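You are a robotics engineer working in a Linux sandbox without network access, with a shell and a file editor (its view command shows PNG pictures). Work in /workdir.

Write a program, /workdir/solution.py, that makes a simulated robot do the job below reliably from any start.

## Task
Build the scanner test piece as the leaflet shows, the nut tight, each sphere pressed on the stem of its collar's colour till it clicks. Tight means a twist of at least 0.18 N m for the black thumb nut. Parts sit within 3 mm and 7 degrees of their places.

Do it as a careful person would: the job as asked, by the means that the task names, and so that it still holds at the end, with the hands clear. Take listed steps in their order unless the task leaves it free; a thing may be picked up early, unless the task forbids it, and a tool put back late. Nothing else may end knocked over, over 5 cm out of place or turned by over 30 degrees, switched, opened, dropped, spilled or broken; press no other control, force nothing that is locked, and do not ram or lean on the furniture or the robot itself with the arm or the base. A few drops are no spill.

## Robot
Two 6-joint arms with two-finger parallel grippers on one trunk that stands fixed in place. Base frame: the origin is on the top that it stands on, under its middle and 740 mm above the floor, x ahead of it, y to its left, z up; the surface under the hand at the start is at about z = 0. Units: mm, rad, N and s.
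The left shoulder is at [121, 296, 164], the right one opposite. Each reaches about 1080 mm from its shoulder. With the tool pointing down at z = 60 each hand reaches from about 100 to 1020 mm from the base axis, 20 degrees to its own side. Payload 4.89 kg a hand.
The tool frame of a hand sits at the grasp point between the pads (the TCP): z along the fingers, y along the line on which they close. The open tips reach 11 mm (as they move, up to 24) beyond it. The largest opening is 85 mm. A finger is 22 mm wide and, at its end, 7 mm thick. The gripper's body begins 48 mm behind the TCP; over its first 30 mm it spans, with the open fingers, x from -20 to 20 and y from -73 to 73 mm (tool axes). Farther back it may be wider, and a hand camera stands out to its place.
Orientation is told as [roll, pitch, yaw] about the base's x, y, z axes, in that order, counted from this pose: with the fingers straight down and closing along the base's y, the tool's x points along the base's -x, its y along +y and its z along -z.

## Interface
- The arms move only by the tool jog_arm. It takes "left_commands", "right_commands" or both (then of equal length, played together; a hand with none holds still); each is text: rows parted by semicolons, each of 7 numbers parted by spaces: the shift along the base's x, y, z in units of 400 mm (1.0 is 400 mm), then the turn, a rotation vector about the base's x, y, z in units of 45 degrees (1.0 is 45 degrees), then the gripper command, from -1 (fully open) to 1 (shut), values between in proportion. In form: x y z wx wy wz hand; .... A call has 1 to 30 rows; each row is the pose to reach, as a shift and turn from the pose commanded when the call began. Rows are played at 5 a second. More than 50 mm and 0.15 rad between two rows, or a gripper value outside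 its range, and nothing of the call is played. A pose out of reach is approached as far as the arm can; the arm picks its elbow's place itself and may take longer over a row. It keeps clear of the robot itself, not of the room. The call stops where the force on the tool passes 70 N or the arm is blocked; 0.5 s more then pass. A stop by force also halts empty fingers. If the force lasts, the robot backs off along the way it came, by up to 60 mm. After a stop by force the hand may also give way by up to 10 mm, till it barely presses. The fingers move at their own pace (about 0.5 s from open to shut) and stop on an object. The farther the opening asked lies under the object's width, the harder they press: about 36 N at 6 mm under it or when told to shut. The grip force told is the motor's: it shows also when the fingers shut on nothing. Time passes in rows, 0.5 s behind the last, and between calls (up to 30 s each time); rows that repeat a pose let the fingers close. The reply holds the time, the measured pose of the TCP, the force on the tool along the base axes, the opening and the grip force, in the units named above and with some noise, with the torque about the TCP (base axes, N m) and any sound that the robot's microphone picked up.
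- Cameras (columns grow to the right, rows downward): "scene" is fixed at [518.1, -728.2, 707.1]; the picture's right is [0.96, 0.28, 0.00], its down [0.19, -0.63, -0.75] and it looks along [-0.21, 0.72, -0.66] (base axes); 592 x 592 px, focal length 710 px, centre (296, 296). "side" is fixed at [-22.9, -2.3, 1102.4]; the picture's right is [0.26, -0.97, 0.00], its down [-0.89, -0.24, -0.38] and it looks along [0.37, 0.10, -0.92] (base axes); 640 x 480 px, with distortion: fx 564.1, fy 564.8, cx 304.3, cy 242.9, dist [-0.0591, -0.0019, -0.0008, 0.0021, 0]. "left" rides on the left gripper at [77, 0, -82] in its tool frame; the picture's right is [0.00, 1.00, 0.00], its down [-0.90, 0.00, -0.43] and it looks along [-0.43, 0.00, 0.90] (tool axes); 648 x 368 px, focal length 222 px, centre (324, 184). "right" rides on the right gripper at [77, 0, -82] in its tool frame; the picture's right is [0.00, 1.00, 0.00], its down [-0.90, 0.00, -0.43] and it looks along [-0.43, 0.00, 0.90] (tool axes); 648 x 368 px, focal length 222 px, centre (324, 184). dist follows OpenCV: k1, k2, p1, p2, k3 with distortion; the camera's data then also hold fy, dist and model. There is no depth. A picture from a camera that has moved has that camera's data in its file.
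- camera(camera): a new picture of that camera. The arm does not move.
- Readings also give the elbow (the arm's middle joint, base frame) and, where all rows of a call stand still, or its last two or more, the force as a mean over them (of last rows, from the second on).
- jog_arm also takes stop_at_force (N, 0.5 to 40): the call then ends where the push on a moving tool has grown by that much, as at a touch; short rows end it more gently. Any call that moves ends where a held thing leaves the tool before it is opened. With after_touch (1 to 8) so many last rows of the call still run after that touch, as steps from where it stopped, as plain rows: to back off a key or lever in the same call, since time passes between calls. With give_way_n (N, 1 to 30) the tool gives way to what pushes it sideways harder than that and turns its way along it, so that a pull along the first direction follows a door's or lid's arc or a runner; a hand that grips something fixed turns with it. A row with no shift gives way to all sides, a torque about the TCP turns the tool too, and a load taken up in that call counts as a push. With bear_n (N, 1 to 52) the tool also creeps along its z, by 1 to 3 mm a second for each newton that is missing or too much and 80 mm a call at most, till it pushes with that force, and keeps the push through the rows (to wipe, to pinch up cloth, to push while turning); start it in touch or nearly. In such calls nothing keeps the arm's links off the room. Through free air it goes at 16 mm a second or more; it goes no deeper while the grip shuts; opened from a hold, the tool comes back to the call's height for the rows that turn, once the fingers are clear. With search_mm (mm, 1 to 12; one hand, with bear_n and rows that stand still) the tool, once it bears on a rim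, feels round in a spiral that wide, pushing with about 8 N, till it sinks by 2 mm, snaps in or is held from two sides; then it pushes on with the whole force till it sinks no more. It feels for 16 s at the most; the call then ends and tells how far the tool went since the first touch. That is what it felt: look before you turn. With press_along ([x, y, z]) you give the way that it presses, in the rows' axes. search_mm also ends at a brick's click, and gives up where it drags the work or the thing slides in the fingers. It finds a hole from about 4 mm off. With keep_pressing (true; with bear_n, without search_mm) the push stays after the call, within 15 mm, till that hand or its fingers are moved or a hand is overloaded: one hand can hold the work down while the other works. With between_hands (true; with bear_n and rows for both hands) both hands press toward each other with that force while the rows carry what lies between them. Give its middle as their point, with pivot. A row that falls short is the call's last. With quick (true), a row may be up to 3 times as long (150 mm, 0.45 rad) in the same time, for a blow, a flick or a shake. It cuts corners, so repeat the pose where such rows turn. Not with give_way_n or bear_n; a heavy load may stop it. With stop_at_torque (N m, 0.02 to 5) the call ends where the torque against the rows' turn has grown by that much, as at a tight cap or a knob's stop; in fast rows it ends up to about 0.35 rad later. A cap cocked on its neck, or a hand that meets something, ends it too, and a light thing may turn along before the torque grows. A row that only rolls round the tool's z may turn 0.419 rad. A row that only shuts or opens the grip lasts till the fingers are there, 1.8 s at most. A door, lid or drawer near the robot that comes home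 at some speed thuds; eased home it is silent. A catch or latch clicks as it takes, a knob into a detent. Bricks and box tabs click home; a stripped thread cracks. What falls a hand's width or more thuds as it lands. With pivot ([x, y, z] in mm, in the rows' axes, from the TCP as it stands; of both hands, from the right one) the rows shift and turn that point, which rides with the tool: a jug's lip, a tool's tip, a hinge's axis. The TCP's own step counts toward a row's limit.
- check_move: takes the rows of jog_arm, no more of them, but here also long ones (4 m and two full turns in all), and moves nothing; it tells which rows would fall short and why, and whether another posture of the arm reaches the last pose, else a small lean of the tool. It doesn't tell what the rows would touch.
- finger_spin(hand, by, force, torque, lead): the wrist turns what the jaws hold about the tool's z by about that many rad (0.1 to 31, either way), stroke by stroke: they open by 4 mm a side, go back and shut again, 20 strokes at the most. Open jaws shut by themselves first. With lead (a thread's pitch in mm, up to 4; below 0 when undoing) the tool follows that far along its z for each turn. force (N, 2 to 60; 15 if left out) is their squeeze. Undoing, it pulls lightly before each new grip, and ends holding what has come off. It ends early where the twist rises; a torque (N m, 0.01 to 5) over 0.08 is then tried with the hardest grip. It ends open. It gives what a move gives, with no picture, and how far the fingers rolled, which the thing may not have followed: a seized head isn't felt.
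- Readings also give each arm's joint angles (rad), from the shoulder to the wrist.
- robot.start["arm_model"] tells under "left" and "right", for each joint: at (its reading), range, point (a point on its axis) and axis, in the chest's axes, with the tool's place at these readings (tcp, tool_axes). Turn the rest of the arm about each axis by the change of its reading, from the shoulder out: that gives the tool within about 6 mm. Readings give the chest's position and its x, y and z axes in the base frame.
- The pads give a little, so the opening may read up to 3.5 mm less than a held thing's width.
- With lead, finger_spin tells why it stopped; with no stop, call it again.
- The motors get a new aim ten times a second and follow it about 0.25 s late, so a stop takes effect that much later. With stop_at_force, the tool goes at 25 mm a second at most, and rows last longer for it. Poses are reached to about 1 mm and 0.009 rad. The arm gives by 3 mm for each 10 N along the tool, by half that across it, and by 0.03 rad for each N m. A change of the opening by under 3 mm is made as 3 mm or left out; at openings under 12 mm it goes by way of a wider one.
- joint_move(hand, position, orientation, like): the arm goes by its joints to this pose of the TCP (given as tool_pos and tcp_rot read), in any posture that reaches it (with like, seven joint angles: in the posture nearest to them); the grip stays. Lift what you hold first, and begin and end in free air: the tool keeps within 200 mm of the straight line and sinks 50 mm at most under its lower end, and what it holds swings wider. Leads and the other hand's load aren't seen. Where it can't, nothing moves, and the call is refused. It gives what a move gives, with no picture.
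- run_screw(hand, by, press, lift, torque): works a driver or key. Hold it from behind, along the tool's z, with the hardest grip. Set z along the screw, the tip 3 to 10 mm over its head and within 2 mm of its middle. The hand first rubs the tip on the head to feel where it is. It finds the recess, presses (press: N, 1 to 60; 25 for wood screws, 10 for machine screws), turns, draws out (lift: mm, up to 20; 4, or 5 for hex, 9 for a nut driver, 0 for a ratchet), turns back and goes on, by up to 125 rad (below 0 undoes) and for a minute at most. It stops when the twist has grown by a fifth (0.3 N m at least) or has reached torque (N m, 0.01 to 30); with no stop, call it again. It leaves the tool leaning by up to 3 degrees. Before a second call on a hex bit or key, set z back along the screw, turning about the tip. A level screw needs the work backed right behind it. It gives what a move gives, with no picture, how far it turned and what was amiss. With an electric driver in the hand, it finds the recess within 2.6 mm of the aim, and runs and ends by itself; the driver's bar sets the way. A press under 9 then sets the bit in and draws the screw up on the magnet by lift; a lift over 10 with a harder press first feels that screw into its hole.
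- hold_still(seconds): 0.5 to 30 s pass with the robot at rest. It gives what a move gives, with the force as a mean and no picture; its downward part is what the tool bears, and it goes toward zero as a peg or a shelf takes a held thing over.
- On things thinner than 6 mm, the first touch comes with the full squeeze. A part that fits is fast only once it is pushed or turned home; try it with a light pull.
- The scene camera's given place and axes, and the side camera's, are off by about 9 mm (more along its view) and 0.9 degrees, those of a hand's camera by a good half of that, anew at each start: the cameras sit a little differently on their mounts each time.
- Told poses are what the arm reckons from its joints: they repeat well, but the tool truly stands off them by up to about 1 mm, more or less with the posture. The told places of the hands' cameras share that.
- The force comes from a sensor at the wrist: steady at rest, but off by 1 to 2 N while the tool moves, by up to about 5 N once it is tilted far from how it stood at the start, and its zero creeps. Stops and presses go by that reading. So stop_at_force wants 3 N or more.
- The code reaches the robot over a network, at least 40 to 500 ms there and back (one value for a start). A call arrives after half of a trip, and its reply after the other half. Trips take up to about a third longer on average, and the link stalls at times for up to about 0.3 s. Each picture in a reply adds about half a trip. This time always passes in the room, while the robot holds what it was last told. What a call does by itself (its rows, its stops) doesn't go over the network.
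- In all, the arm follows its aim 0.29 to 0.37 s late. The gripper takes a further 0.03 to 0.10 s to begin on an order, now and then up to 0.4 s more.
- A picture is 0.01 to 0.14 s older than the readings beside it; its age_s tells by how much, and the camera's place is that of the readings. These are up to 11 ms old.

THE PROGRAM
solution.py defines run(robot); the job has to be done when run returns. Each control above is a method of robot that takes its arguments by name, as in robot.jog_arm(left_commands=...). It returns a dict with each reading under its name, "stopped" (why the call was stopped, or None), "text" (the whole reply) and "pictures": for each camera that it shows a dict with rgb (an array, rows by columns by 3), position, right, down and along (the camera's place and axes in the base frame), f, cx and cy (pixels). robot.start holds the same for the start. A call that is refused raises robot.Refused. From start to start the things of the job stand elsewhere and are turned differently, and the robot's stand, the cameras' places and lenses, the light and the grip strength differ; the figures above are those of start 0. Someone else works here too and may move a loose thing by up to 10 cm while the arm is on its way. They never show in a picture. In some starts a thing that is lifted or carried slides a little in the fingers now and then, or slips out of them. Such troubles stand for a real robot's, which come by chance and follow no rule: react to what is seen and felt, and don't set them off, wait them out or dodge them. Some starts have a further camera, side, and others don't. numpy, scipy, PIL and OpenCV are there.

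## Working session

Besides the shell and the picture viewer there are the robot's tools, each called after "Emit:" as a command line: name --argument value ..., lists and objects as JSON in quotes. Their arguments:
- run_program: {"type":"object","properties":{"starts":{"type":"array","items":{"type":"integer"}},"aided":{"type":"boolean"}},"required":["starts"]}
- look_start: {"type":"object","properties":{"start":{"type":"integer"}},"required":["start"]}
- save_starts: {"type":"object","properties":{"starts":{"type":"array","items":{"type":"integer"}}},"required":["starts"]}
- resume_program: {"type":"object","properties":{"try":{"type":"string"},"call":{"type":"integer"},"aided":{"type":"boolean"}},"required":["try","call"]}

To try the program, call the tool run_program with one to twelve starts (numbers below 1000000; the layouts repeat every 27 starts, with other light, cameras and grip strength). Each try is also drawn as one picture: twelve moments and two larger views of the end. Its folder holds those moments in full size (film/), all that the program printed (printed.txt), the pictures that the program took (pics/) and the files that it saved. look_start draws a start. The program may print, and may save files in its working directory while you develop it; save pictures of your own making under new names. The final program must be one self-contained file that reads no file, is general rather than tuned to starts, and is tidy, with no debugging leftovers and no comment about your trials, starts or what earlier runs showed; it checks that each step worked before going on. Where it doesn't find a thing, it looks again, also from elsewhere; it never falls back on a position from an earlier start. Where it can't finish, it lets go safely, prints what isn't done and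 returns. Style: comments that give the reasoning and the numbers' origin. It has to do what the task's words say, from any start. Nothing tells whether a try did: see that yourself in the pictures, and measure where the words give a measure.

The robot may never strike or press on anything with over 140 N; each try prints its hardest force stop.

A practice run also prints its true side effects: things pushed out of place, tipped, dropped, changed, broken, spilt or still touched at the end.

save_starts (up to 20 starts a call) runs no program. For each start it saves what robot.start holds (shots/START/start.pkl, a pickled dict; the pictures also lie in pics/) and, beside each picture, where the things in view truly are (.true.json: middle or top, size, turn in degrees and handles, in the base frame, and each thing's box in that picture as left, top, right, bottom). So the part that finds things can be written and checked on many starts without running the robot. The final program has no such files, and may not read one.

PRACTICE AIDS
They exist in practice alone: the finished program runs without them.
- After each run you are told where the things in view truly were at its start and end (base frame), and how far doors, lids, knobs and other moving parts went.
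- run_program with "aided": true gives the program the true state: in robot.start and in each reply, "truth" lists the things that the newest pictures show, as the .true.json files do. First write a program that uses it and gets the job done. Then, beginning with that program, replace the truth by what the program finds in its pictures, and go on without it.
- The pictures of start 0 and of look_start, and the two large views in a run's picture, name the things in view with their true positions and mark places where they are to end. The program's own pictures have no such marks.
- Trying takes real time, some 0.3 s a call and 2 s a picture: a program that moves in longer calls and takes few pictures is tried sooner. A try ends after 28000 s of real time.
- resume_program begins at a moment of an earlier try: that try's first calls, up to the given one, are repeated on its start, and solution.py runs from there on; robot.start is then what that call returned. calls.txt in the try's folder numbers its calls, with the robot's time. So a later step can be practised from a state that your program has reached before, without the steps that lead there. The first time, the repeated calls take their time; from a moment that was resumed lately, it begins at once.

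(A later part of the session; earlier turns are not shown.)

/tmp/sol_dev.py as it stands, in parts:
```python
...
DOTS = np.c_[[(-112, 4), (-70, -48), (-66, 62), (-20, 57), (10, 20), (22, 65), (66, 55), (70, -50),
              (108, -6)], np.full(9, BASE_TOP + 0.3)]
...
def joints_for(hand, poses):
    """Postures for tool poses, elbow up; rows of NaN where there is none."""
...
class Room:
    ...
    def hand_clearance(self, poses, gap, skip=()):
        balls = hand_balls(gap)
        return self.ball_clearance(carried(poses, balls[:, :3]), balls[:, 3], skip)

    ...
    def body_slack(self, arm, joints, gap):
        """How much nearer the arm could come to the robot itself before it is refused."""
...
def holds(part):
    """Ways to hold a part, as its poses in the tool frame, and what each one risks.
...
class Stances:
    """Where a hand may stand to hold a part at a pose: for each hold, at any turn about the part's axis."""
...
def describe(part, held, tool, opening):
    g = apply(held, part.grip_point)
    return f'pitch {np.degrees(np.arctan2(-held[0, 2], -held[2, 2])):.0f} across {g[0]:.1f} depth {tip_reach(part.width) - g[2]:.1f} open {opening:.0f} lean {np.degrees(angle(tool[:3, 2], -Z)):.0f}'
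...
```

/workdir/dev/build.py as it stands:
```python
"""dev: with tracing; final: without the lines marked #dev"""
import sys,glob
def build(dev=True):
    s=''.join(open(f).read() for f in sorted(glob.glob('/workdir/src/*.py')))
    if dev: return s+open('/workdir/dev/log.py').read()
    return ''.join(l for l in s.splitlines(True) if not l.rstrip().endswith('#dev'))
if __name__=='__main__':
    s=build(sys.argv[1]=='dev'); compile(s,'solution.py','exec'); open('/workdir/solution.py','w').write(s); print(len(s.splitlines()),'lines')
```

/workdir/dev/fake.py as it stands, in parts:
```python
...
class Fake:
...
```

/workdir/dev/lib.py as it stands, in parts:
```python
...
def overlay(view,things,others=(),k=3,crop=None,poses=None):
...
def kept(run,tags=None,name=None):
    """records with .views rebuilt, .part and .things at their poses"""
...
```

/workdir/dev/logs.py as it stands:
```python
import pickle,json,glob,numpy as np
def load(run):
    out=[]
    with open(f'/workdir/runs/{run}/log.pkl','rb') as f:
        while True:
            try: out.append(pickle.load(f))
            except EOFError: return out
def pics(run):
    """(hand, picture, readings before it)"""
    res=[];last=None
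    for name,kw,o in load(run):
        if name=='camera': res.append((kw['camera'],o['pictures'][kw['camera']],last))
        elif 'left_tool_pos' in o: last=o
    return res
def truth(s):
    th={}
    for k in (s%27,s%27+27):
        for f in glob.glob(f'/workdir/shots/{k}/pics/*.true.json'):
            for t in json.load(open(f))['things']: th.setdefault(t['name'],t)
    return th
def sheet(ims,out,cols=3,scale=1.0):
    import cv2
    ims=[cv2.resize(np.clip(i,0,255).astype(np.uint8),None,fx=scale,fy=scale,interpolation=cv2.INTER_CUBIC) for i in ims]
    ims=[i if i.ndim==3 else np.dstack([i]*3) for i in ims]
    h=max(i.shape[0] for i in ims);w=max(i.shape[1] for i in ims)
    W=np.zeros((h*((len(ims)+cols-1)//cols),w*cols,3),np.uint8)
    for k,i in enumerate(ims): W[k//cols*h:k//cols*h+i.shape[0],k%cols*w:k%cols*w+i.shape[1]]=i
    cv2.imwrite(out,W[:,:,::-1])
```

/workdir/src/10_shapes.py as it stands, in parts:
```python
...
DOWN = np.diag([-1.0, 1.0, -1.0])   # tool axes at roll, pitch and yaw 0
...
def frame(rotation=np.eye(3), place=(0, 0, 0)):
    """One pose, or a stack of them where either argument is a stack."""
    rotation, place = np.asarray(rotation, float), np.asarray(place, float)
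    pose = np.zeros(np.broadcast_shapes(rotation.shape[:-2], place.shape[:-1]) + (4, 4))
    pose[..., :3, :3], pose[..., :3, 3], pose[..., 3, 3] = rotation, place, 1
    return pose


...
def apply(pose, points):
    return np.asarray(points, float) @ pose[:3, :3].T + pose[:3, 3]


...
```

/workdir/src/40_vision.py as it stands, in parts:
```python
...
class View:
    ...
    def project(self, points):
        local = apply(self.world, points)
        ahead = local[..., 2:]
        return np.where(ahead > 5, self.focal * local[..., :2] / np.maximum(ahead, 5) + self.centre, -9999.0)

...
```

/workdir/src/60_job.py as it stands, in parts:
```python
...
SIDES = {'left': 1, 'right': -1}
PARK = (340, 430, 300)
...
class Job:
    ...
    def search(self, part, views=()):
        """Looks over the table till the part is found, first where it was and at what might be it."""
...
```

Emit:
run_program --starts '[0,1,2,4,5,6]'

```text
start 0: the program ran to its end; ended at 565 s after 243 calls; force stops 0; side effects: tp yellow ball is still touched; picture: runs/013_start0/film.png
truly, at the start (base frame, mm): test piece base middle [286.0, 19.0, 35.0], turned 10.0 degrees; red stem middle [267.0, 398.0, 35.0], turned 37.0 degrees; yellow stem middle [449.0, 377.0, 44.0], turned -91.0 degrees; green stem middle [447.0, 215.0, 53.0], turned -91.0 degrees; blue stem middle [448.0, 323.0, 62.0], turned -91.0 degrees; large step plate middle [240.0, -266.0, 13.0], turned -6.0 degrees; medium step plate middle [438.0, -141.0, 13.0], turned 161.0 degrees; small step plate middle [268.0, -359.0, 11.0], turned -35.0 degrees; gauge cone middle [216.0, -196.0, 27.0], turned -38.0 degrees; red collar sphere middle [397.0, 288.0, 20.0], turned -129.0 degrees; yellow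 collar sphere middle [319.0, 316.0, 22.0], turned 143.0 degrees; green collar sphere middle [293.0, 190.0, 24.0], turned -57.0 degrees; blue collar sphere middle [358.0, 216.0, 32.0], turned -161.0 degrees; black thumb nut middle [398.0, -252.0, 17.0], turned 105.0 degrees; test piece leaflet middle [623.0, -72.0, 133.0], turned -94.0 degrees; sphere parts board middle [363.0, 297.0, 12.0], turned -91.0 degrees
truly, at the end (base frame, mm): test piece base middle [286.0, 19.0, 35.0], turned 10.0 degrees; red stem middle [399.0, -17.0, 50.0], turned 33.0 degrees; yellow stem middle [192.0, -54.0, 59.0], turned -170.0 degrees; green stem middle [380.0, 91.0, 68.0], turned -110.0 degrees; blue stem middle [173.0, 54.0, 77.0], turned -155.0 degrees; large step plate middle [252.0, 12.0, 28.0], turned 11.0 degrees; medium step plate middle [252.0, 12.0, 38.0], turned -170.0 degrees; small step plate middle [252.0, 12.0, 48.0], turned -80.0 degrees; gauge cone middle [334.0, 27.0, 45.0], turned -88.0 degrees; red collar sphere middle [400.0, -16.0, 87.0], turned -111.0 degrees; yellow collar sphere middle [194.0, -53.0, 123.0], turned 60.0 degrees; green collar sphere middle [293.0, 190.0, 24.0], turned -57.0 degrees; blue collar sphere middle [358.0, 216.0, 32.0], turned -161.0 degrees; black thumb nut middle [252.0, 12.0, 61.0], turned 119.0 degrees; gauge parts board middle [356.0, -243.0, 4.0], turned -94.0 degrees; sphere parts board middle [363.0, 297.0, 12.0], turned -91.0 degrees
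yellow sphere: the base is no longer where it was
yellow sphere: the base is no longer where it was
yellow sphere: the base is no longer where it was
Stopped: gave up

start 1: the program ran to its end; ended at 431 s after 160 calls; force stops 0; side effects: tp cone is still touched; picture: runs/013_start1/film.png
truly, at the start (base frame, mm): test piece base middle [325.0, 69.0, 35.0], turned -91.0 degrees; red stem middle [217.0, 445.0, 35.0], turned -166.0 degrees; yellow stem middle [399.0, 421.0, 44.0], turned -90.0 degrees; green stem middle [399.0, 259.0, 53.0], turned -90.0 degrees; blue stem middle [399.0, 367.0, 62.0], turned -90.0 degrees; large step plate middle [337.0, -288.0, 13.0], turned -174.0 degrees; medium step plate middle [234.0, -115.0, 13.0], turned 159.0 degrees; small step plate middle [450.0, -239.0, 11.0], turned 143.0 degrees; gauge cone middle [170.0, -277.0, 27.0], turned -87.0 degrees; red collar sphere middle [208.0, 285.0, 20.0], turned 128.0 degrees; yellow collar sphere middle [392.0, 537.0, 14.0], turned 136.0 degrees; green collar sphere middle [429.0, 325.0, 25.0], turned 179.0 degrees; blue collar sphere middle [265.0, 318.0, 32.0], turned 25.0 degrees; black thumb nut middle [433.0, -133.0, 17.0], turned -125.0 degrees; test piece leaflet middle [578.0, 47.0, 133.0], turned -91.0 degrees; sphere parts board middle [314.0, 340.0, 12.0], turned -90.0 degrees
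truly, at the end (base frame, mm): test piece base middle [324.0, 69.0, 35.0], turned -90.0 degrees; red stem middle [217.0, 445.0, 35.0], turned -166.0 degrees; yellow stem middle [399.0, 421.0, 44.0], turned -90.0 degrees; green stem middle [399.0, 259.0, 53.0], turned -90.0 degrees; blue stem middle [399.0, 367.0, 62.0], turned -90.0 degrees; large step plate middle [324.0, 104.0, 28.0], turned -90.0 degrees; medium step plate middle [324.0, 104.0, 38.0], turned 179.0 degrees; small step plate middle [325.0, 103.0, 48.0], turned -180.0 degrees; gauge cone middle [324.0, 20.0, 64.0], turned -178.0 degrees; red collar sphere middle [208.0, 285.0, 20.0], turned 128.0 degrees; yellow collar sphere middle [392.0, 537.0, 14.0], turned 136.0 degrees; green collar sphere middle [429.0, 325.0, 25.0], turned 179.0 degrees; blue collar sphere middle [265.0, 318.0, 32.0], turned 25.0 degrees; black thumb nut middle [324.0, 104.0, 61.0], turned -150.0 degrees; test piece leaflet middle [578.0, 47.0, 133.0], turned -91.0 degrees; gauge parts board middle [314.0, -220.0, 4.0], turned -90.0 degrees
cone: the cone did not go on
cone: the cone did not go on
cone: the cone did not go on
Stopped: gave up

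start 2: the program ran to its end; ended at 224 s after 85 calls; force stops 0; side effects: none; picture: runs/013_start2/film.png
truly, at the start (base frame, mm): test piece base middle [292.0, 9.0, 35.0], turned -144.0 degrees; red stem middle [478.0, 415.0, 27.0], turned -104.0 degrees; yellow stem middle [449.0, 371.0, 44.0], turned -90.0 degrees; green stem middle [449.0, 209.0, 53.0], turned -90.0 degrees; blue stem middle [449.0, 317.0, 62.0], turned -90.0 degrees; large step plate middle [444.0, -229.0, 13.0], turned 48.0 degrees; medium step plate middle [453.0, -380.0, 13.0], turned 129.0 degrees; small step plate middle [360.0, -364.0, 13.0], turned 129.0 degrees; gauge cone middle [273.0, -282.0, 30.0], turned 37.0 degrees; red collar sphere middle [486.0, 265.0, 20.0], turned -138.0 degrees; yellow collar sphere middle [350.0, 180.0, 22.0], turned -174.0 degrees; green collar sphere middle [303.0, 422.0, 16.0], turned 84.0 degrees; blue collar sphere middle [303.0, 284.0, 32.0], turned 27.0 degrees; black thumb nut middle [227.0, -197.0, 12.0], turned 157.0 degrees; test piece leaflet middle [607.0, 3.0, 133.0], turned -90.0 degrees; gauge parts board middle [364.0, -270.0, 4.0], turned -90.0 degrees
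truly, at the end (base frame, mm): test piece base middle [292.0, 9.0, 35.0], turned -144.0 degrees; red stem middle [478.0, 415.0, 27.0], turned -104.0 degrees; yellow stem middle [449.0, 371.0, 44.0], turned -90.0 degrees; green stem middle [449.0, 209.0, 53.0], turned -90.0 degrees; blue stem middle [449.0, 317.0, 62.0], turned -90.0 degrees; large step plate middle [444.0, -229.0, 13.0], turned 48.0 degrees; medium step plate middle [453.0, -380.0, 13.0], turned 129.0 degrees; small step plate middle [360.0, -364.0, 13.0], turned 129.0 degrees; gauge cone middle [273.0, -282.0, 30.0], turned 37.0 degrees; red collar sphere middle [486.0, 265.0, 20.0], turned -138.0 degrees; yellow collar sphere middle [350.0, 180.0, 22.0], turned -174.0 degrees; green collar sphere middle [303.0, 422.0, 16.0], turned 84.0 degrees; blue collar sphere middle [303.0, 284.0, 32.0], turned 27.0 degrees; black thumb nut middle [227.0, -197.0, 12.0], turned 157.0 degrees; gauge parts board middle [364.0, -270.0, 4.0], turned -90.0 degrees; sphere parts board middle [364.0, 290.0, 12.0], turned -90.0 degrees
Stopped: the blue sphere was not found

start 4: the program ran to its end; ended at 571 s after 222 calls; force stops 0; side effects: tp red ball is still touched; picture: runs/013_start4/film.png
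truly, at the start (base frame, mm): test piece base middle [310.0, 94.0, 35.0], turned -28.0 degrees; red stem middle [290.0, 434.0, 35.0], turned 121.0 degrees; yellow stem middle [430.0, 488.0, 44.0], turned -86.0 degrees; green stem middle [440.0, 326.0, 53.0], turned -86.0 degrees; blue stem middle [433.0, 434.0, 62.0], turned -86.0 degrees; large step plate middle [293.0, -265.0, 13.0], turned -154.0 degrees; medium step plate middle [369.0, -274.0, 13.0], turned 15.0 degrees; small step plate middle [497.0, -218.0, 10.0], turned 160.0 degrees; gauge cone middle [353.0, -186.0, 30.0], turned -7.0 degrees; red collar sphere middle [418.0, 217.0, 12.0], turned -155.0 degrees; yellow collar sphere middle [474.0, 430.0, 22.0], turned -99.0 degrees; green collar sphere middle [401.0, 304.0, 24.0], turned 84.0 degrees; blue collar sphere middle [349.0, 474.0, 32.0], turned 100.0 degrees; black thumb nut middle [454.0, -293.0, 17.0], turned -78.0 degrees; sphere parts board middle [350.0, 402.0, 12.0], turned -86.0 degrees; test piece leaflet middle [615.0, 146.0, 133.0], turned -90.0 degrees
truly, at the end (base frame, mm): test piece base middle [309.0, 94.0, 35.0], turned -28.0 degrees; red stem middle [376.0, -4.0, 50.0], turned 48.0 degrees; yellow stem middle [191.0, 94.0, 59.0], turned -159.0 degrees; green stem middle [428.0, 93.0, 68.0], turned -115.0 degrees; blue stem middle [242.0, 191.0, 77.0], turned -130.0 degrees; large step plate middle [278.0, 110.0, 28.0], turned -118.0 degrees; medium step plate middle [279.0, 110.0, 38.0], turned 62.0 degrees; small step plate middle [278.0, 110.0, 48.0], turned -118.0 degrees; gauge cone middle [352.0, 71.0, 45.0], turned 25.0 degrees; red collar sphere middle [377.0, -4.0, 104.0], turned 31.0 degrees; yellow collar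 sphere middle [474.0, 430.0, 22.0], turned -99.0 degrees; green collar sphere middle [401.0, 304.0, 24.0], turned 84.0 degrees; blue collar sphere middle [349.0, 474.0, 32.0], turned 100.0 degrees; black thumb nut middle [278.0, 110.0, 61.0], turned -18.0 degrees; gauge parts board middle [355.0, -208.0, 4.0], turned -84.0 degrees; test piece leaflet middle [615.0, 146.0, 133.0], turned -90.0 degrees
red sphere: the base is no longer where it was
red sphere: the base is no longer where it was
red sphere: the base is no longer where it was
Stopped: gave up

start 5: the program ran to its end; ended at 161 s after 72 calls; force stops 0; side effects: none; picture: runs/013_start5/film.png
truly, at the start (base frame, mm): test piece base middle [279.0, 6.0, 35.0], turned -8.0 degrees; red stem middle [220.0, 419.0, 7.0], turned 21.0 degrees; yellow stem middle [437.0, 364.0, 44.0], turned -87.0 degrees; green stem middle [444.0, 202.0, 53.0], turned -87.0 degrees; blue stem middle [440.0, 310.0, 62.0], turned -87.0 degrees; large step plate middle [504.0, -272.0, 10.0], turned -142.0 degrees; medium step plate middle [246.0, -397.0, 9.0], turned 100.0 degrees; small step plate middle [338.0, -141.0, 11.0], turned -76.0 degrees; gauge cone middle [294.0, -236.0, 30.0], turned 25.0 degrees; red collar sphere middle [408.0, 205.0, 20.0], turned 105.0 degrees; yellow collar sphere middle [339.0, 212.0, 22.0], turned -44.0 degrees; green collar sphere middle [245.0, 157.0, 23.0], turned -71.0 degrees; blue collar sphere middle [389.0, 319.0, 32.0], turned 18.0 degrees; black thumb nut middle [485.0, -365.0, 13.0], turned 151.0 degrees; test piece leaflet middle [608.0, 99.0, 133.0], turned -91.0 degrees; gauge parts board middle [355.0, -263.0, 4.0], turned -94.0 degrees
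truly, at the end (base frame, mm): test piece base middle [279.0, 6.0, 35.0], turned -8.0 degrees; red stem middle [220.0, 419.0, 7.0], turned 21.0 degrees; yellow stem middle [437.0, 364.0, 44.0], turned -87.0 degrees; green stem middle [444.0, 202.0, 53.0], turned -87.0 degrees; blue stem middle [440.0, 310.0, 62.0], turned -87.0 degrees; large step plate middle [244.0, 11.0, 28.0], turned -98.0 degrees; medium step plate middle [246.0, -397.0, 9.0], turned 100.0 degrees; small step plate middle [338.0, -141.0, 11.0], turned -76.0 degrees; gauge cone middle [294.0, -236.0, 30.0], turned 25.0 degrees; red collar sphere middle [408.0, 205.0, 20.0], turned 105.0 degrees; yellow collar sphere middle [339.0, 212.0, 22.0], turned -44.0 degrees; green collar sphere middle [245.0, 157.0, 23.0], turned -71.0 degrees; blue collar sphere middle [389.0, 319.0, 32.0], turned 18.0 degrees; black thumb nut middle [485.0, -365.0, 13.0], turned 151.0 degrees; sphere parts board middle [356.0, 279.0, 12.0], turned -87.0 degrees; gauge parts board middle [355.0, -263.0, 4.0], turned -94.0 degrees
medium step plate: no hand can get at the medium step plate
medium step plate: no hand can get at the medium step plate
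medium step plate: no hand can get at the medium step plate
Stopped: gave up

start 6: the program ran to its end; ended at 563 s after 222 calls; force stops 0; side effects: tp red ball is still touched; picture: runs/013_start6/film.png
truly, at the start (base frame, mm): test piece base middle [335.0, 109.0, 35.0], turned -112.0 degrees; red stem middle [434.0, 389.0, 35.0], turned -51.0 degrees; yellow stem middle [453.0, 474.0, 44.0], turned -94.0 degrees; green stem middle [441.0, 312.0, 53.0], turned -94.0 degrees; blue stem middle [449.0, 420.0, 62.0], turned -94.0 degrees; large step plate middle [466.0, -287.0, 12.0], turned -16.0 degrees; medium step plate middle [259.0, -161.0, 13.0], turned 82.0 degrees; small step plate middle [399.0, -102.0, 13.0], turned 115.0 degrees; gauge cone middle [349.0, -212.0, 30.0], turned 38.0 degrees; red collar sphere middle [329.0, 500.0, 20.0], turned -56.0 degrees; yellow collar sphere middle [276.0, 487.0, 22.0], turned 143.0 degrees; green collar sphere middle [400.0, 370.0, 24.0], turned -29.0 degrees; blue collar sphere middle [285.0, 338.0, 32.0], turned -109.0 degrees; black thumb nut middle [331.0, -121.0, 17.0], turned -138.0 degrees; test piece leaflet middle [628.0, 76.0, 133.0], turned -88.0 degrees; sphere parts board middle [362.0, 399.0, 12.0], turned -94.0 degrees
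truly, at the end (base frame, mm): test piece base middle [335.0, 109.0, 35.0], turned -112.0 degrees; red stem middle [244.0, 33.0, 50.0], turned -131.0 degrees; yellow stem middle [324.0, 227.0, 59.0], turned -128.0 degrees; green stem middle [346.0, -9.0, 68.0], turned -147.0 degrees; blue stem middle [425.0, 185.0, 77.0], turned -132.0 degrees; large step plate middle [348.0, 142.0, 28.0], turned 68.0 degrees; medium step plate middle [348.0, 141.0, 38.0], turned 68.0 degrees; small step plate middle [348.0, 141.0, 48.0], turned 158.0 degrees; gauge cone middle [317.0, 65.0, 45.0], turned 77.0 degrees; red collar sphere middle [243.0, 32.0, 103.0], turned 55.0 degrees; yellow collar sphere middle [276.0, 487.0, 22.0], turned 143.0 degrees; green collar sphere middle [400.0, 371.0, 24.0], turned -29.0 degrees; blue collar sphere middle [285.0, 338.0, 32.0], turned -109.0 degrees; black thumb nut middle [348.0, 141.0, 61.0], turned -142.0 degrees; gauge parts board middle [364.0, -170.0, 4.0], turned -90.0 degrees; test piece leaflet middle [628.0, 76.0, 133.0], turned -88.0 degrees
red sphere: the base is no longer where it was
red sphere: the base is no longer where it was
red sphere: the base is no longer where it was
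Stopped: gave up
```

```bash
cd /workdir; grep -A30 "inspect red sphere" runs/013_start0/trace.txt | cut -c1-150 | head -24; echo; grep -A12 "inspect cone" runs/013_start1/trace.txt | cut -c1-150; echo; grep "blue sph" runs/013_start2/trace.txt | cut -c1-120 | head -8; for s in 4 6; do grep -A5 "inspect red sphere" runs/013_start$s/trace.txt | cut -c1-150; done
cat > dev/t12.py <<'E'
from lib import *
R=[kept('013_start0',['hand'],'red sphere')[0],kept('013_start0',['hand'],'yellow sphere')[0],kept('013_start4',['hand'],'red sphere')[0],kept('013_start6',['hand'],'red sphere')[0],kept('013_start1',['hand'],'cone')[0],kept('013_start1',['pregrasp'],'cone')[0]]
ims=[]
for r in R:
    v=r.views[0]; im=overlay(v,[r.part],r.things,k=2)
    for u in v.project(apply(r.base.pose,DOTS)): cv2.circle(im,(int(u[0]*2),int(u[1]*2)),9,(255,255,0),1)
    ims.append(im[:,200:1096])
sheet(ims,'/workdir/v/a.png',cols=2,scale=.85)
E
python3 dev/t12.py
```

```text
210 511s inspect red sphere 0.56 [396.4 288.2  19.7] tilt 81.6 [-0.38 -0.   -0.61]
210 511s hold red sphere left 3.91 pitch -75 across 3.5 depth 7.0 open 39 lean 8
212 515s pregrasp red sphere 0.32 [-0.12 -0.14  0.35] 0.68
214 520s shut 24.9 [-0.22 -0.21  0.3 ] [0.7 0.5 0.3]
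217 526s in hand red sphere 0.42 [ 0.08 -0.25 -0.09] [ 0.16 -0.44  0.54]
217 526s base_in [3 4 5 6] [-0.71  0.1   0.12] [ 0.    0.   -0.04] 0.03
219 529s lower 5 [ 0.13 -0.54  1.31] [-0.1 -0.6  1.4] True
220 530s press 12 [392.8 -33.4  91.6] [-0.  -0.8  6.8] 0
221 532s press 18 [392.7 -33.1  91.5] [ 0.3 -1.1 10.2] 0
222 533s press 24 [392.7 -32.7  91.5] [ 0.2 -1.1 13.6] 0
223 535s press 30 [393.3 -32.2  91.4] [-0.7 -1.1 17.4] 0
227 539s set red sphere 0.48
232 548s inspect yellow sphere 0.55 [318.  315.7  22.4] tilt 73.4 [-0.62  0.73  0.55]
232 548s hold yellow sphere left 3.02 pitch 60 across 0.0 depth 7.0 open 44 lean 15
234 552s pregrasp yellow sphere 0.55 [-0.15 -0.33 -0.53] 1.82
236 556s shut 29.6 [-0.09 -0.28  0.16] [ 0.2 -0.3 -0.8]
239 562s in hand yellow sphere 0.57 [-0.5  -0.08 -0.05] [ 0.99  0.25 -1.66]
239 562s TROUBLE the base is no longer where it was
241 564s in hand yellow sphere 0.54 [-0.12 -0.04  0.13] [ 0.04  0.12 -0.04]
241 564s TROUBLE the base is no longer where it was
243 565s in hand yellow sphere 0.54 [-0.1  -0.02  0.09] [ 0.01 -0.01 -0.03]
243 565s TROUBLE the base is no longer where it was

119 377s inspect cone 0.81 [ 170.  -276.5   27.5] tilt 15.5 [ 0.51  0.01 -0.03]
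119 377s hold cone right 6.34 pitch -30 across -6.5 depth 3.5 open 54 lean 22
121 380s pregrasp cone 0.76 [0.15 0.21 0.53] 0.3
123 385s shut 39.2 [ 0.01 -0.25  0.02] [ 0.1 -0.1  0.3]
126 390s in hand cone 0.59 [ 0.55 -0.18 -0.94] [ 0.01 -0.43  0.  ]
126 390s base_in [0 1 2 3 6 7] [ 0.73 -0.79  0.36] [-0.03  0.08  0.27] 0.17
128 394s lower 5 [0.67 0.46 2.69] [-0.4 -0.1  1.1] True
130 396s lower 5 [0.67 0.36 2.69] [-0.2  0.2  1.1] True
132 399s lower 7 [0.67 0.36 2.59] [-0.1 -0.1  0.9] True
134 401s lower 9 [0.67 0.36 2.59] [0.2 0.3 0.7] True
136 403s TROUBLE the cone did not go on
138 404s in hand cone 0.59 [ 0.2  -0.07 -0.34] [0.02 0.02 0.01]
138 404s base_in [0 1 2 3 6 7] [ 0.67 -0.66  0.34] [-0.03  0.13  0.23] 0.2

38 62s recognise blue sphere [0.24] False
38 62s recognise blue sphere [0.24] False
41 97s recognise blue sphere [0.23] False
43 104s recognise blue sphere [0.24] False
45 109s recognise blue sphere [0.24] False
47 115s recognise blue sphere [0.26] False
49 122s recognise blue sphere [0.26] False
51 127s recognise blue sphere [0.26] False
210 549s inspect red sphere 0.75 [417.6 217.2  12.3] tilt 80.9 [0.03 0.06 0.32]
210 549s hold red sphere left 3.61 pitch 75 across -3.5 depth 7.0 open 39 lean 7
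212 552s pregrasp red sphere 0.7 [ 0.3  -0.12  0.25] 0.22
214 557s shut 25.0 [ 0.01  0.04 -0.03] [0.7 0.2 1.1]
218 567s in hand red sphere 0.46 [0.31 0.02 0.48] [ 0.05 -0.35 -0.22]
218 567s TROUBLE the base is no longer where it was
210 541s inspect red sphere 0.69 [329.1 500.1  20.6] tilt 79.6 [ 0.3  -1.85  3.46]
210 541s hold red sphere left 3.86 pitch -75 across 0.0 depth 7.0 open 39 lean 13
212 546s pregrasp red sphere 0.62 [ 0.06  0.12 -0.14] 0.39
214 551s shut 24.8 [ 0.27 -0.35 -0.06] [-0.   0.4  0.5]
218 560s in hand red sphere 0.45 [ 0.16  0.13 -0.15] [-0.14 -0.83 -0.47]
218 560s TROUBLE the base is no longer where it was
```

View /workdir/v/a.png

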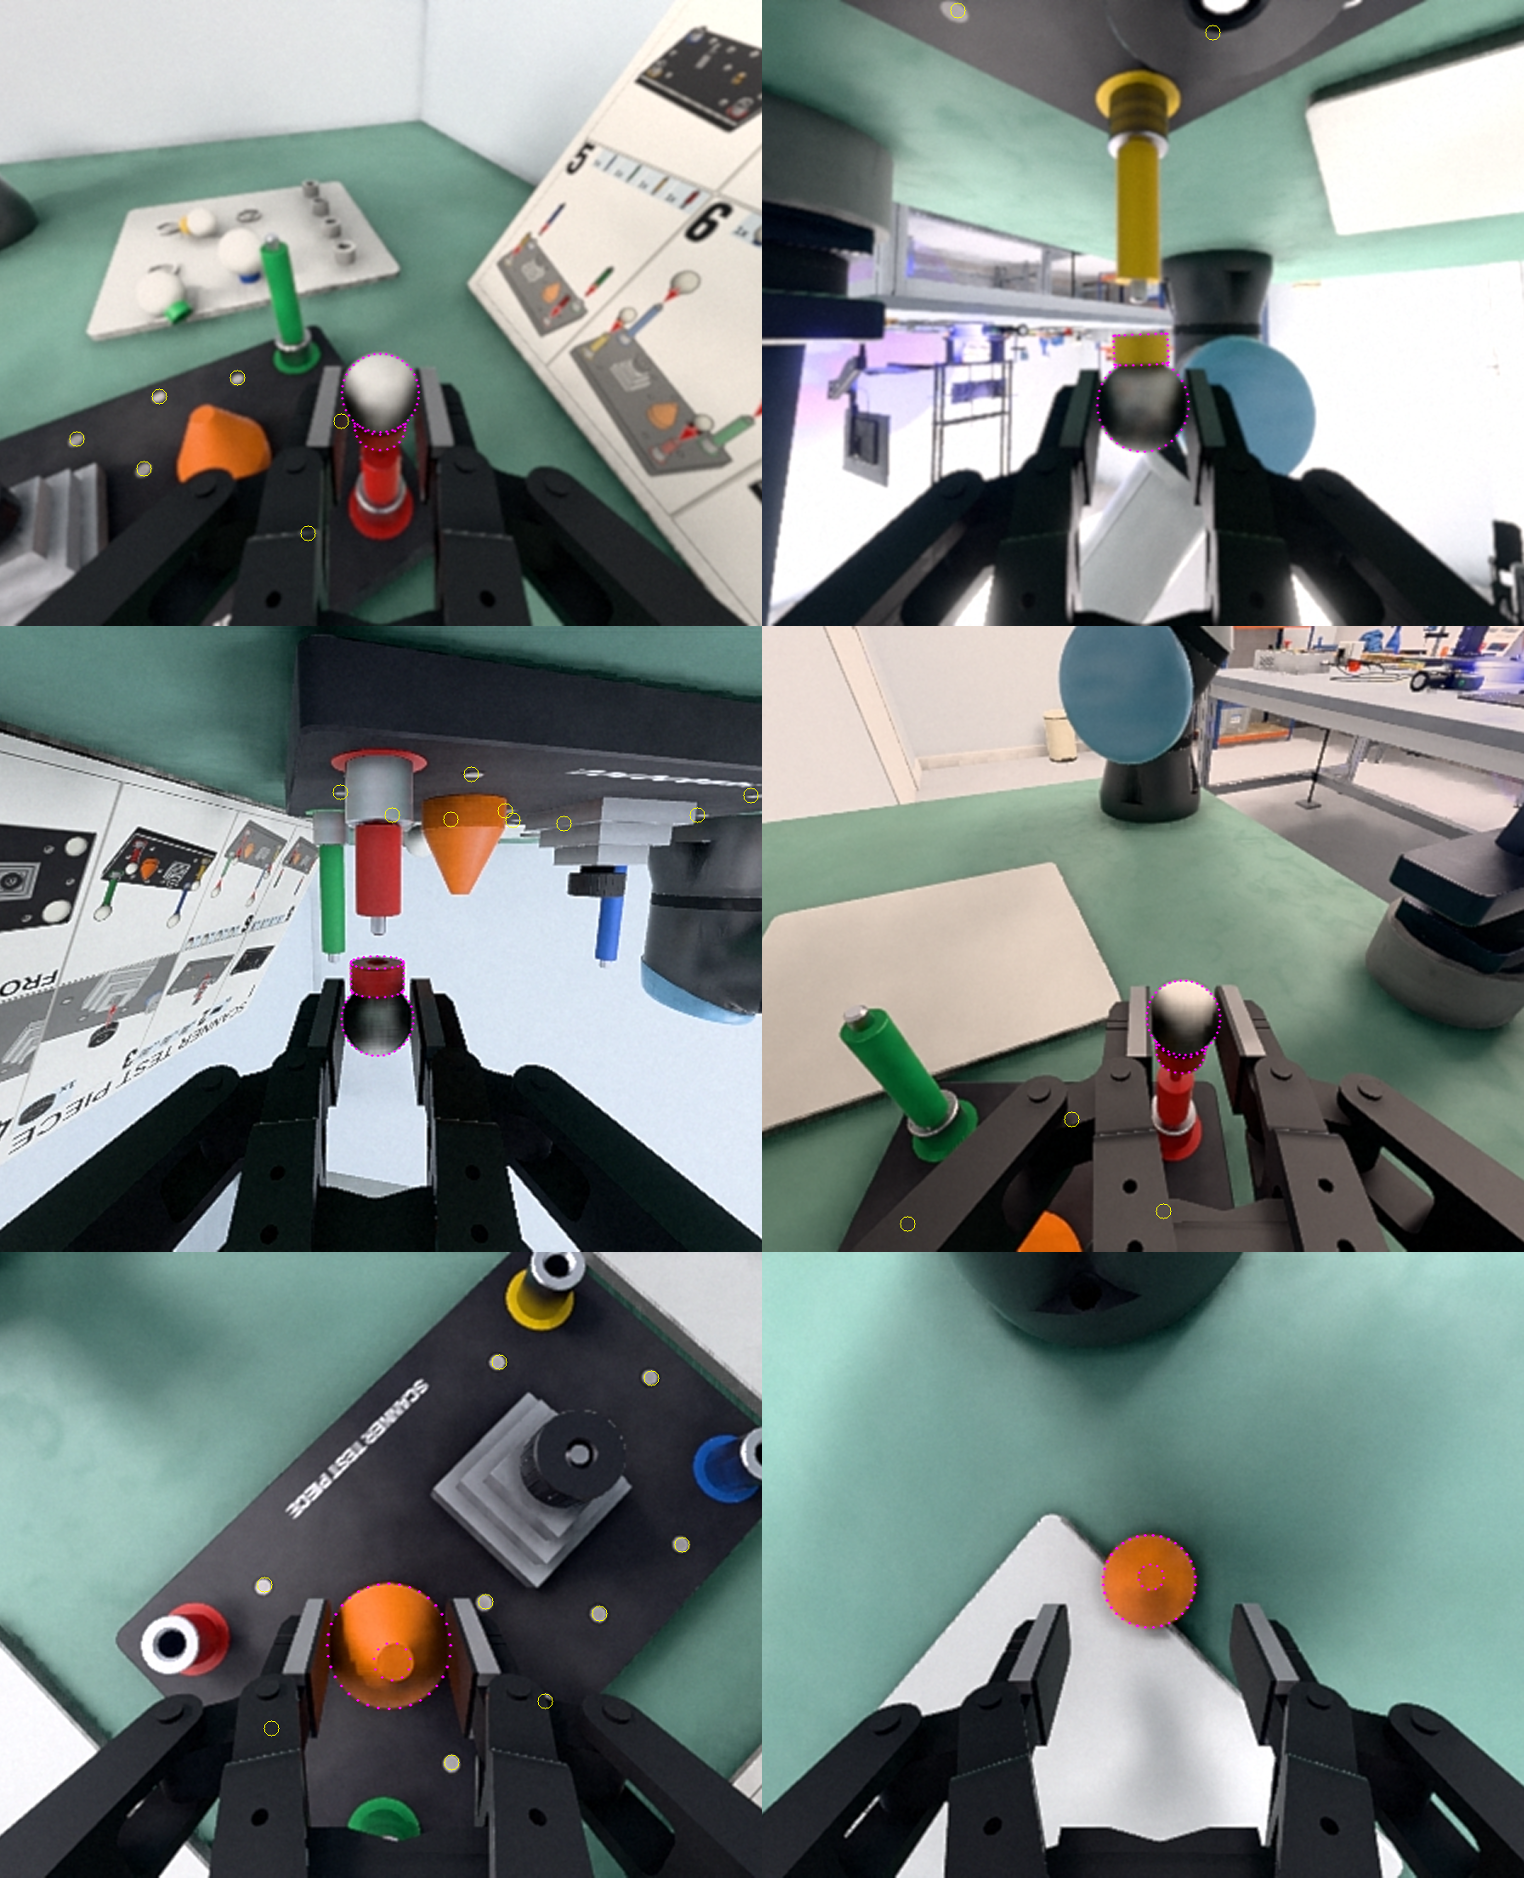

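```bash
cd /workdir; cat > dev/stat.py <<'E'
import sys,re,glob,collections,numpy as np
D=collections.defaultdict(list)
for f in [f for a in sys.argv[1:] for f in sorted(glob.glob(f'/workdir/runs/{a}*/trace.txt'))]:
    name=None
    for l in open(f):
        m=re.search(r'(inspect|pregrasp|in hand|set) (\w+ step plate|thumb nut|cone|\w+ stem|\w+ sphere) ([\d.]+)',l)
        if m: name=m[2].split()[-1] if m[2]!='blue sphere' else 'blue'; D[name,m[1]].append(float(m[3])); first=True
        m=re.search(r'lower \d+ \[([^\]]*)\]',l)
        if m and first: D[name,'left'].append(float(m[1].split()[2])); first=False
for k in sorted(D): v=np.array(D[k]); print(*k,len(v),np.percentile(v,[0,10,50,90,100]).round(2))
E
mv dev/stat.py dev/stats.py; python3 dev/stats.py 013
cat > dev/t13.py <<'E'
from lib import *
from fake import Fake
def setup(r,s):
    job=Job(Fake(S,s%27)); job.room.things=r.things; job.room.walls=np.array([700.,700.]); job.base=r.base
    for a in job.arms.values(): a.joints=joints_for(a.hand,frame(DOWN,np.multiply(PARK,(1,SIDES[a.hand],1))))[0]
    return job
if __name__=='__main__':
    r=kept('013_start5',['inspect'],'medium')[0]; job=setup(r,5); p=r.part; print(p.pose)
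    held,risks=holds(p); arm=job.arms['right']
    st=Stances(job.room,arm,p,p.pose,held,35)
    T=st.tools.reshape(-1,4,4); q=joints_for('right',T); ok=np.isfinite(st.cost.ravel()); print(len(T),np.isfinite(q[:,0]).sum(),ok.sum())
    sl=job.room.body_slack(arm,q[ok],58.); 
    for k,s,qq in sorted(zip(np.flatnonzero(ok),sl,q[ok]),key=lambda x:-x[1])[:6]: print(describe(p,held[k//4],T[k],0),round(s,1),qq)
    ok=np.isfinite(q[:,0]); sl=job.room.body_slack(arm,q[ok],58.); c=job.room.hand_clearance(T[ok],44,(p,))
    for k,s,cc in sorted(zip(np.flatnonzero(ok),sl,c),key=lambda x:-min(x[1],x[2]))[:6]: print(describe(p,held[k//4],T[k],0),round(s,1),round(cc,1))
E
python3 dev/t13.py
```

```text
cone in hand 6 [0.58 0.58 0.6  0.7  0.72]
cone inspect 4 [0.74 0.75 0.79 0.82 0.82]
cone left 6 [ 0.84  1.73  2.86 10.5  11.03]
cone pregrasp 4 [0.75 0.75 0.77 0.78 0.78]
cone set 3 [0.63 0.63 0.65 0.69 0.7 ]
nut in hand 4 [0.31 0.33 0.4  0.42 0.42]
nut inspect 4 [0.66 0.67 0.68 0.7  0.7 ]
nut left 4 [-0.87 -0.73 -0.32  0.01  0.11]
nut pregrasp 4 [0.63 0.64 0.68 0.7  0.7 ]
nut set 4 [0.35 0.35 0.41 0.48 0.49]
plate in hand 13 [0.5  0.51 0.64 0.75 0.76]
plate inspect 16 [0.54 0.58 0.69 0.78 0.79]
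plate left 13 [ 0.23  0.27  0.83  2.19 16.52]
plate pregrasp 13 [0.5  0.56 0.59 0.7  0.75]
plate set 13 [0.53 0.56 0.6  0.75 0.8 ]
sphere in hand 10 [0.42 0.45 0.48 0.54 0.57]
sphere inspect 4 [0.55 0.55 0.62 0.73 0.75]
sphere left 1 [1.31 1.31 1.31 1.31 1.31]
sphere pregrasp 4 [0.32 0.39 0.58 0.68 0.7 ]
sphere set 1 [0.48 0.48 0.48 0.48 0.48]
stem in hand 12 [0.31 0.33 0.42 0.46 0.46]
stem inspect 12 [0.46 0.5  0.64 0.71 0.71]
stem left 12 [ 0.07  0.2   0.54 13.45 15.89]
stem pregrasp 12 [0.31 0.35 0.57 0.67 0.67]
stem set 12 [0.35 0.4  0.58 0.65 0.67]
[[   0.97   -0.17   -0.17  246.81]
 [   0.16    0.99   -0.03 -397.07]
 [   0.17   -0.      0.98    3.8 ]
 [   0.      0.      0.      1.  ]]
1300 517 0Traceback (most recent call last):
  File "/workdir/dev/t13.py", line 12, in <module>
    sl=job.room.body_slack(arm,q[ok],58.);
  File "/tmp/sol_dev.py", line 598, in body_slack
    wrist, wrist_radii = rod_balls(rods[5:])
                         ~~~~~~~~~^^^^^^^^^^
  File "/tmp/sol_dev.py", line 455, in rod_balls
    count = int(length(b[0] - a[0]) / (0.7 * radius)) + 2
                       ~^^^
IndexError: index 0 is out of bounds for axis 0 with size 0
```

```bash
cd /workdir; for s in 0 1 4 5 6; do grep -B3 -A2 -E "lower 5 \[[^]]* (1[0-9]|[4-9])\.[0-9]+ *\]" runs/013_start$s/trace.txt | cut -c1-130; done | head -50; grep -h "base_in" runs/013_start[46]/trace.txt | cut -c1-110
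```

```text
123 376s shut 39.7 [ 0.29 -0.03  0.41] [-0.7  0.7 -0.6]
126 380s in hand cone 0.72 [0.44 0.06 0.64] [-0.39  3.18  0.13]
126 380s base_in [1 7 8] [-0.23  0.15 -0.05] [ 0.   -0.02  0.06] 0.04
128 383s lower 5 [0.28 0.02 9.98] [ 0.4 -0.3 -0.8] True
130 386s lower 5 [0.08 0.02 0.58] [ 0.2 -0.  -0.5] True
134 390s set cone 0.7
--
143 408s shut 14.8 [-0.16  0.09 -0.44] [-0.7 -0.4  0.6]
146 414s in hand red stem 0.37 [ 0.23 -0.21  0.27] [ 0.1  -1.03 -0.02]
146 414s base_in [1 2 3 5 6 7 8] [-1.38  0.16 -0.11] [ 0.03 -0.03  0.15] 0.12
148 416s lower 5 [ 0.11 -0.02 15.89] [ 0.1 -0.6 -0.3] True
150 420s lower 5 [ 0.31 -0.42  0.69] [ 0.5 -0.1  0.4] True
154 424s set red stem 0.42
63 141s shut 44.2 [-0.18 -0.36  0.66] [0.2 0.1 0.2]
66 146s in hand medium step plate 0.73 [-0.15  0.25 -0.42] [ 0.12 -0.   -0.09]
66 146s base_in [2 3 4 5 6 7] [-0.46 -0.49  0.22] [ 0.04  0.04 -0.04] 0.21
68 151s lower 5 [ 0.09 -0.23 16.52] [ 0.3 -0.1  0.2] True
70 155s lower 5 [ 0.09 -0.03  0.42] [ 0.4 -0.2  1. ] True
74 159s set medium step plate 0.6
--
160 466s shut 14.7 [ 0.01 -0.14  0.45] [ 0.3 -0.7  0.9]
164 474s in hand yellow stem 0.41 [0.27 0.02 0.12] [-0.09  0.07  0.  ]
164 474s base_in [0 1 2 3] [-0.69 -0.9   0.17] [ 0.01 -0.    0.37] 0.05
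166 477s lower 5 [-0.28 -0.34 14.78] [-0.8 -0.7  0. ] True
168 481s lower 5 [-0.28 -0.14 -0.22] [-0.4 -0.6  1.1] True
172 486s set yellow stem 0.35
123 388s shut 39.6 [-0.01  0.45 -0.1 ] [-0.8 -0.4 -0.1]
126 393s in hand cone 0.67 [ 0.34  0.13 -0.32] [ 0.11  1.09 -0.  ]
126 393s base_in [2 6 7 8] [-0.37  0.06  0.09] [-0.02 -0.07  0.06] 0.1
128 396s lower 5 [ 0.42 -0.33 11.03] [-0.9 -0.1  1.1] True
130 398s lower 5 [-0.08 -0.63 10.93] [-0.4  0.  -0.8] True
132 401s lower 7 [-0.08 -0.03  0.83] [ 0.3 -0.5  1.2] True
136 406s set cone 0.65
49 114s base_in [0 1 6 7 8] [-0.11 -0.38  0.44] [ 0.01 -0.01  0.03] 0.07
66 146s base_in [2 3 4 5 6 7] [-0.46 -0.49  0.22] [ 0.04  0.04 -0.04] 0.21
85 180s base_in [0 1 4 6 7 8] [ 0.11 -0.38  0.35] [ 0.01 -0.02  0.04] 0.07
102 210s base_in [1 3 4 5 6 7 8] [-0.1  -0.43  0.47] [ 0.06 -0.01 -0.05] 0.11
110 222s base_in [0 1 2 3 4 6 7 8] [ 0.38 -0.33  0.58] [ 0.01 -0.02 -0.04] 0.06
128 406s base_in [2 6 7 8] [-0.61 -1.26  0.81] [0.07 0.05 0.36] 0.16
146 441s base_in [3 5 6 8] [-0.92 -1.52 -0.19] [-0.01 -0.03  0.34] 0.1
164 474s base_in [0 1 2 3] [-0.69 -0.9   0.17] [ 0.01 -0.    0.37] 0.05
183 504s base_in [1 7 8] [-0.64 -1.1   0.1 ] [-0.   -0.01  0.37] 0.05
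200 533s base_in [0 1 2 3 4 5 7] [-0.79 -1.31 -0.03] [-0.   -0.02  0.28] 0.08
49 112s base_in [0 1 6 7 8] [0.22 0.69 0.31] [-0.03 -0.01  0.03] 0.09
66 143s base_in [2 3 4 5 6 7] [-0.08  0.04  0.09] [-0.01 -0.03  0.01] 0.11
83 173s base_in [0 2 3 4 5 6 7 8] [ 0.44 -0.17 -0.08] [0.01 0.01 0.01] 0.04
100 202s base_in [1 3 4 5 6 7] [-0.18  0.36 -0.02] [ 0.01 -0.01 -0.06] 0.06
108 212s base_in [0 1 3 4 5 6 7] [-0.1   0.33  0.35] [ 0.   -0.03  0.04] 0.1
126 393s base_in [2 6 7 8] [-0.37  0.06  0.09] [-0.02 -0.07  0.06] 0.1
149 434s base_in [0 1 2 7] [-0.53  0.88 -0.2 ] [-0.04 -0.02  0.04] 0.1
166 468s base_in [0 1 2] [-0.44 -0.23 -0.05] [-0.   -0.    0.01] 0.02
183 495s base_in [7 8] [-0.49  0.33 -0.02] [ 0.   -0.    0.03] 0.02
200 523s base_in [2 3 4 5 6 7 8] [ 0.06  0.27 -0.17] [0.02 0.02 0.01] 0.08
```

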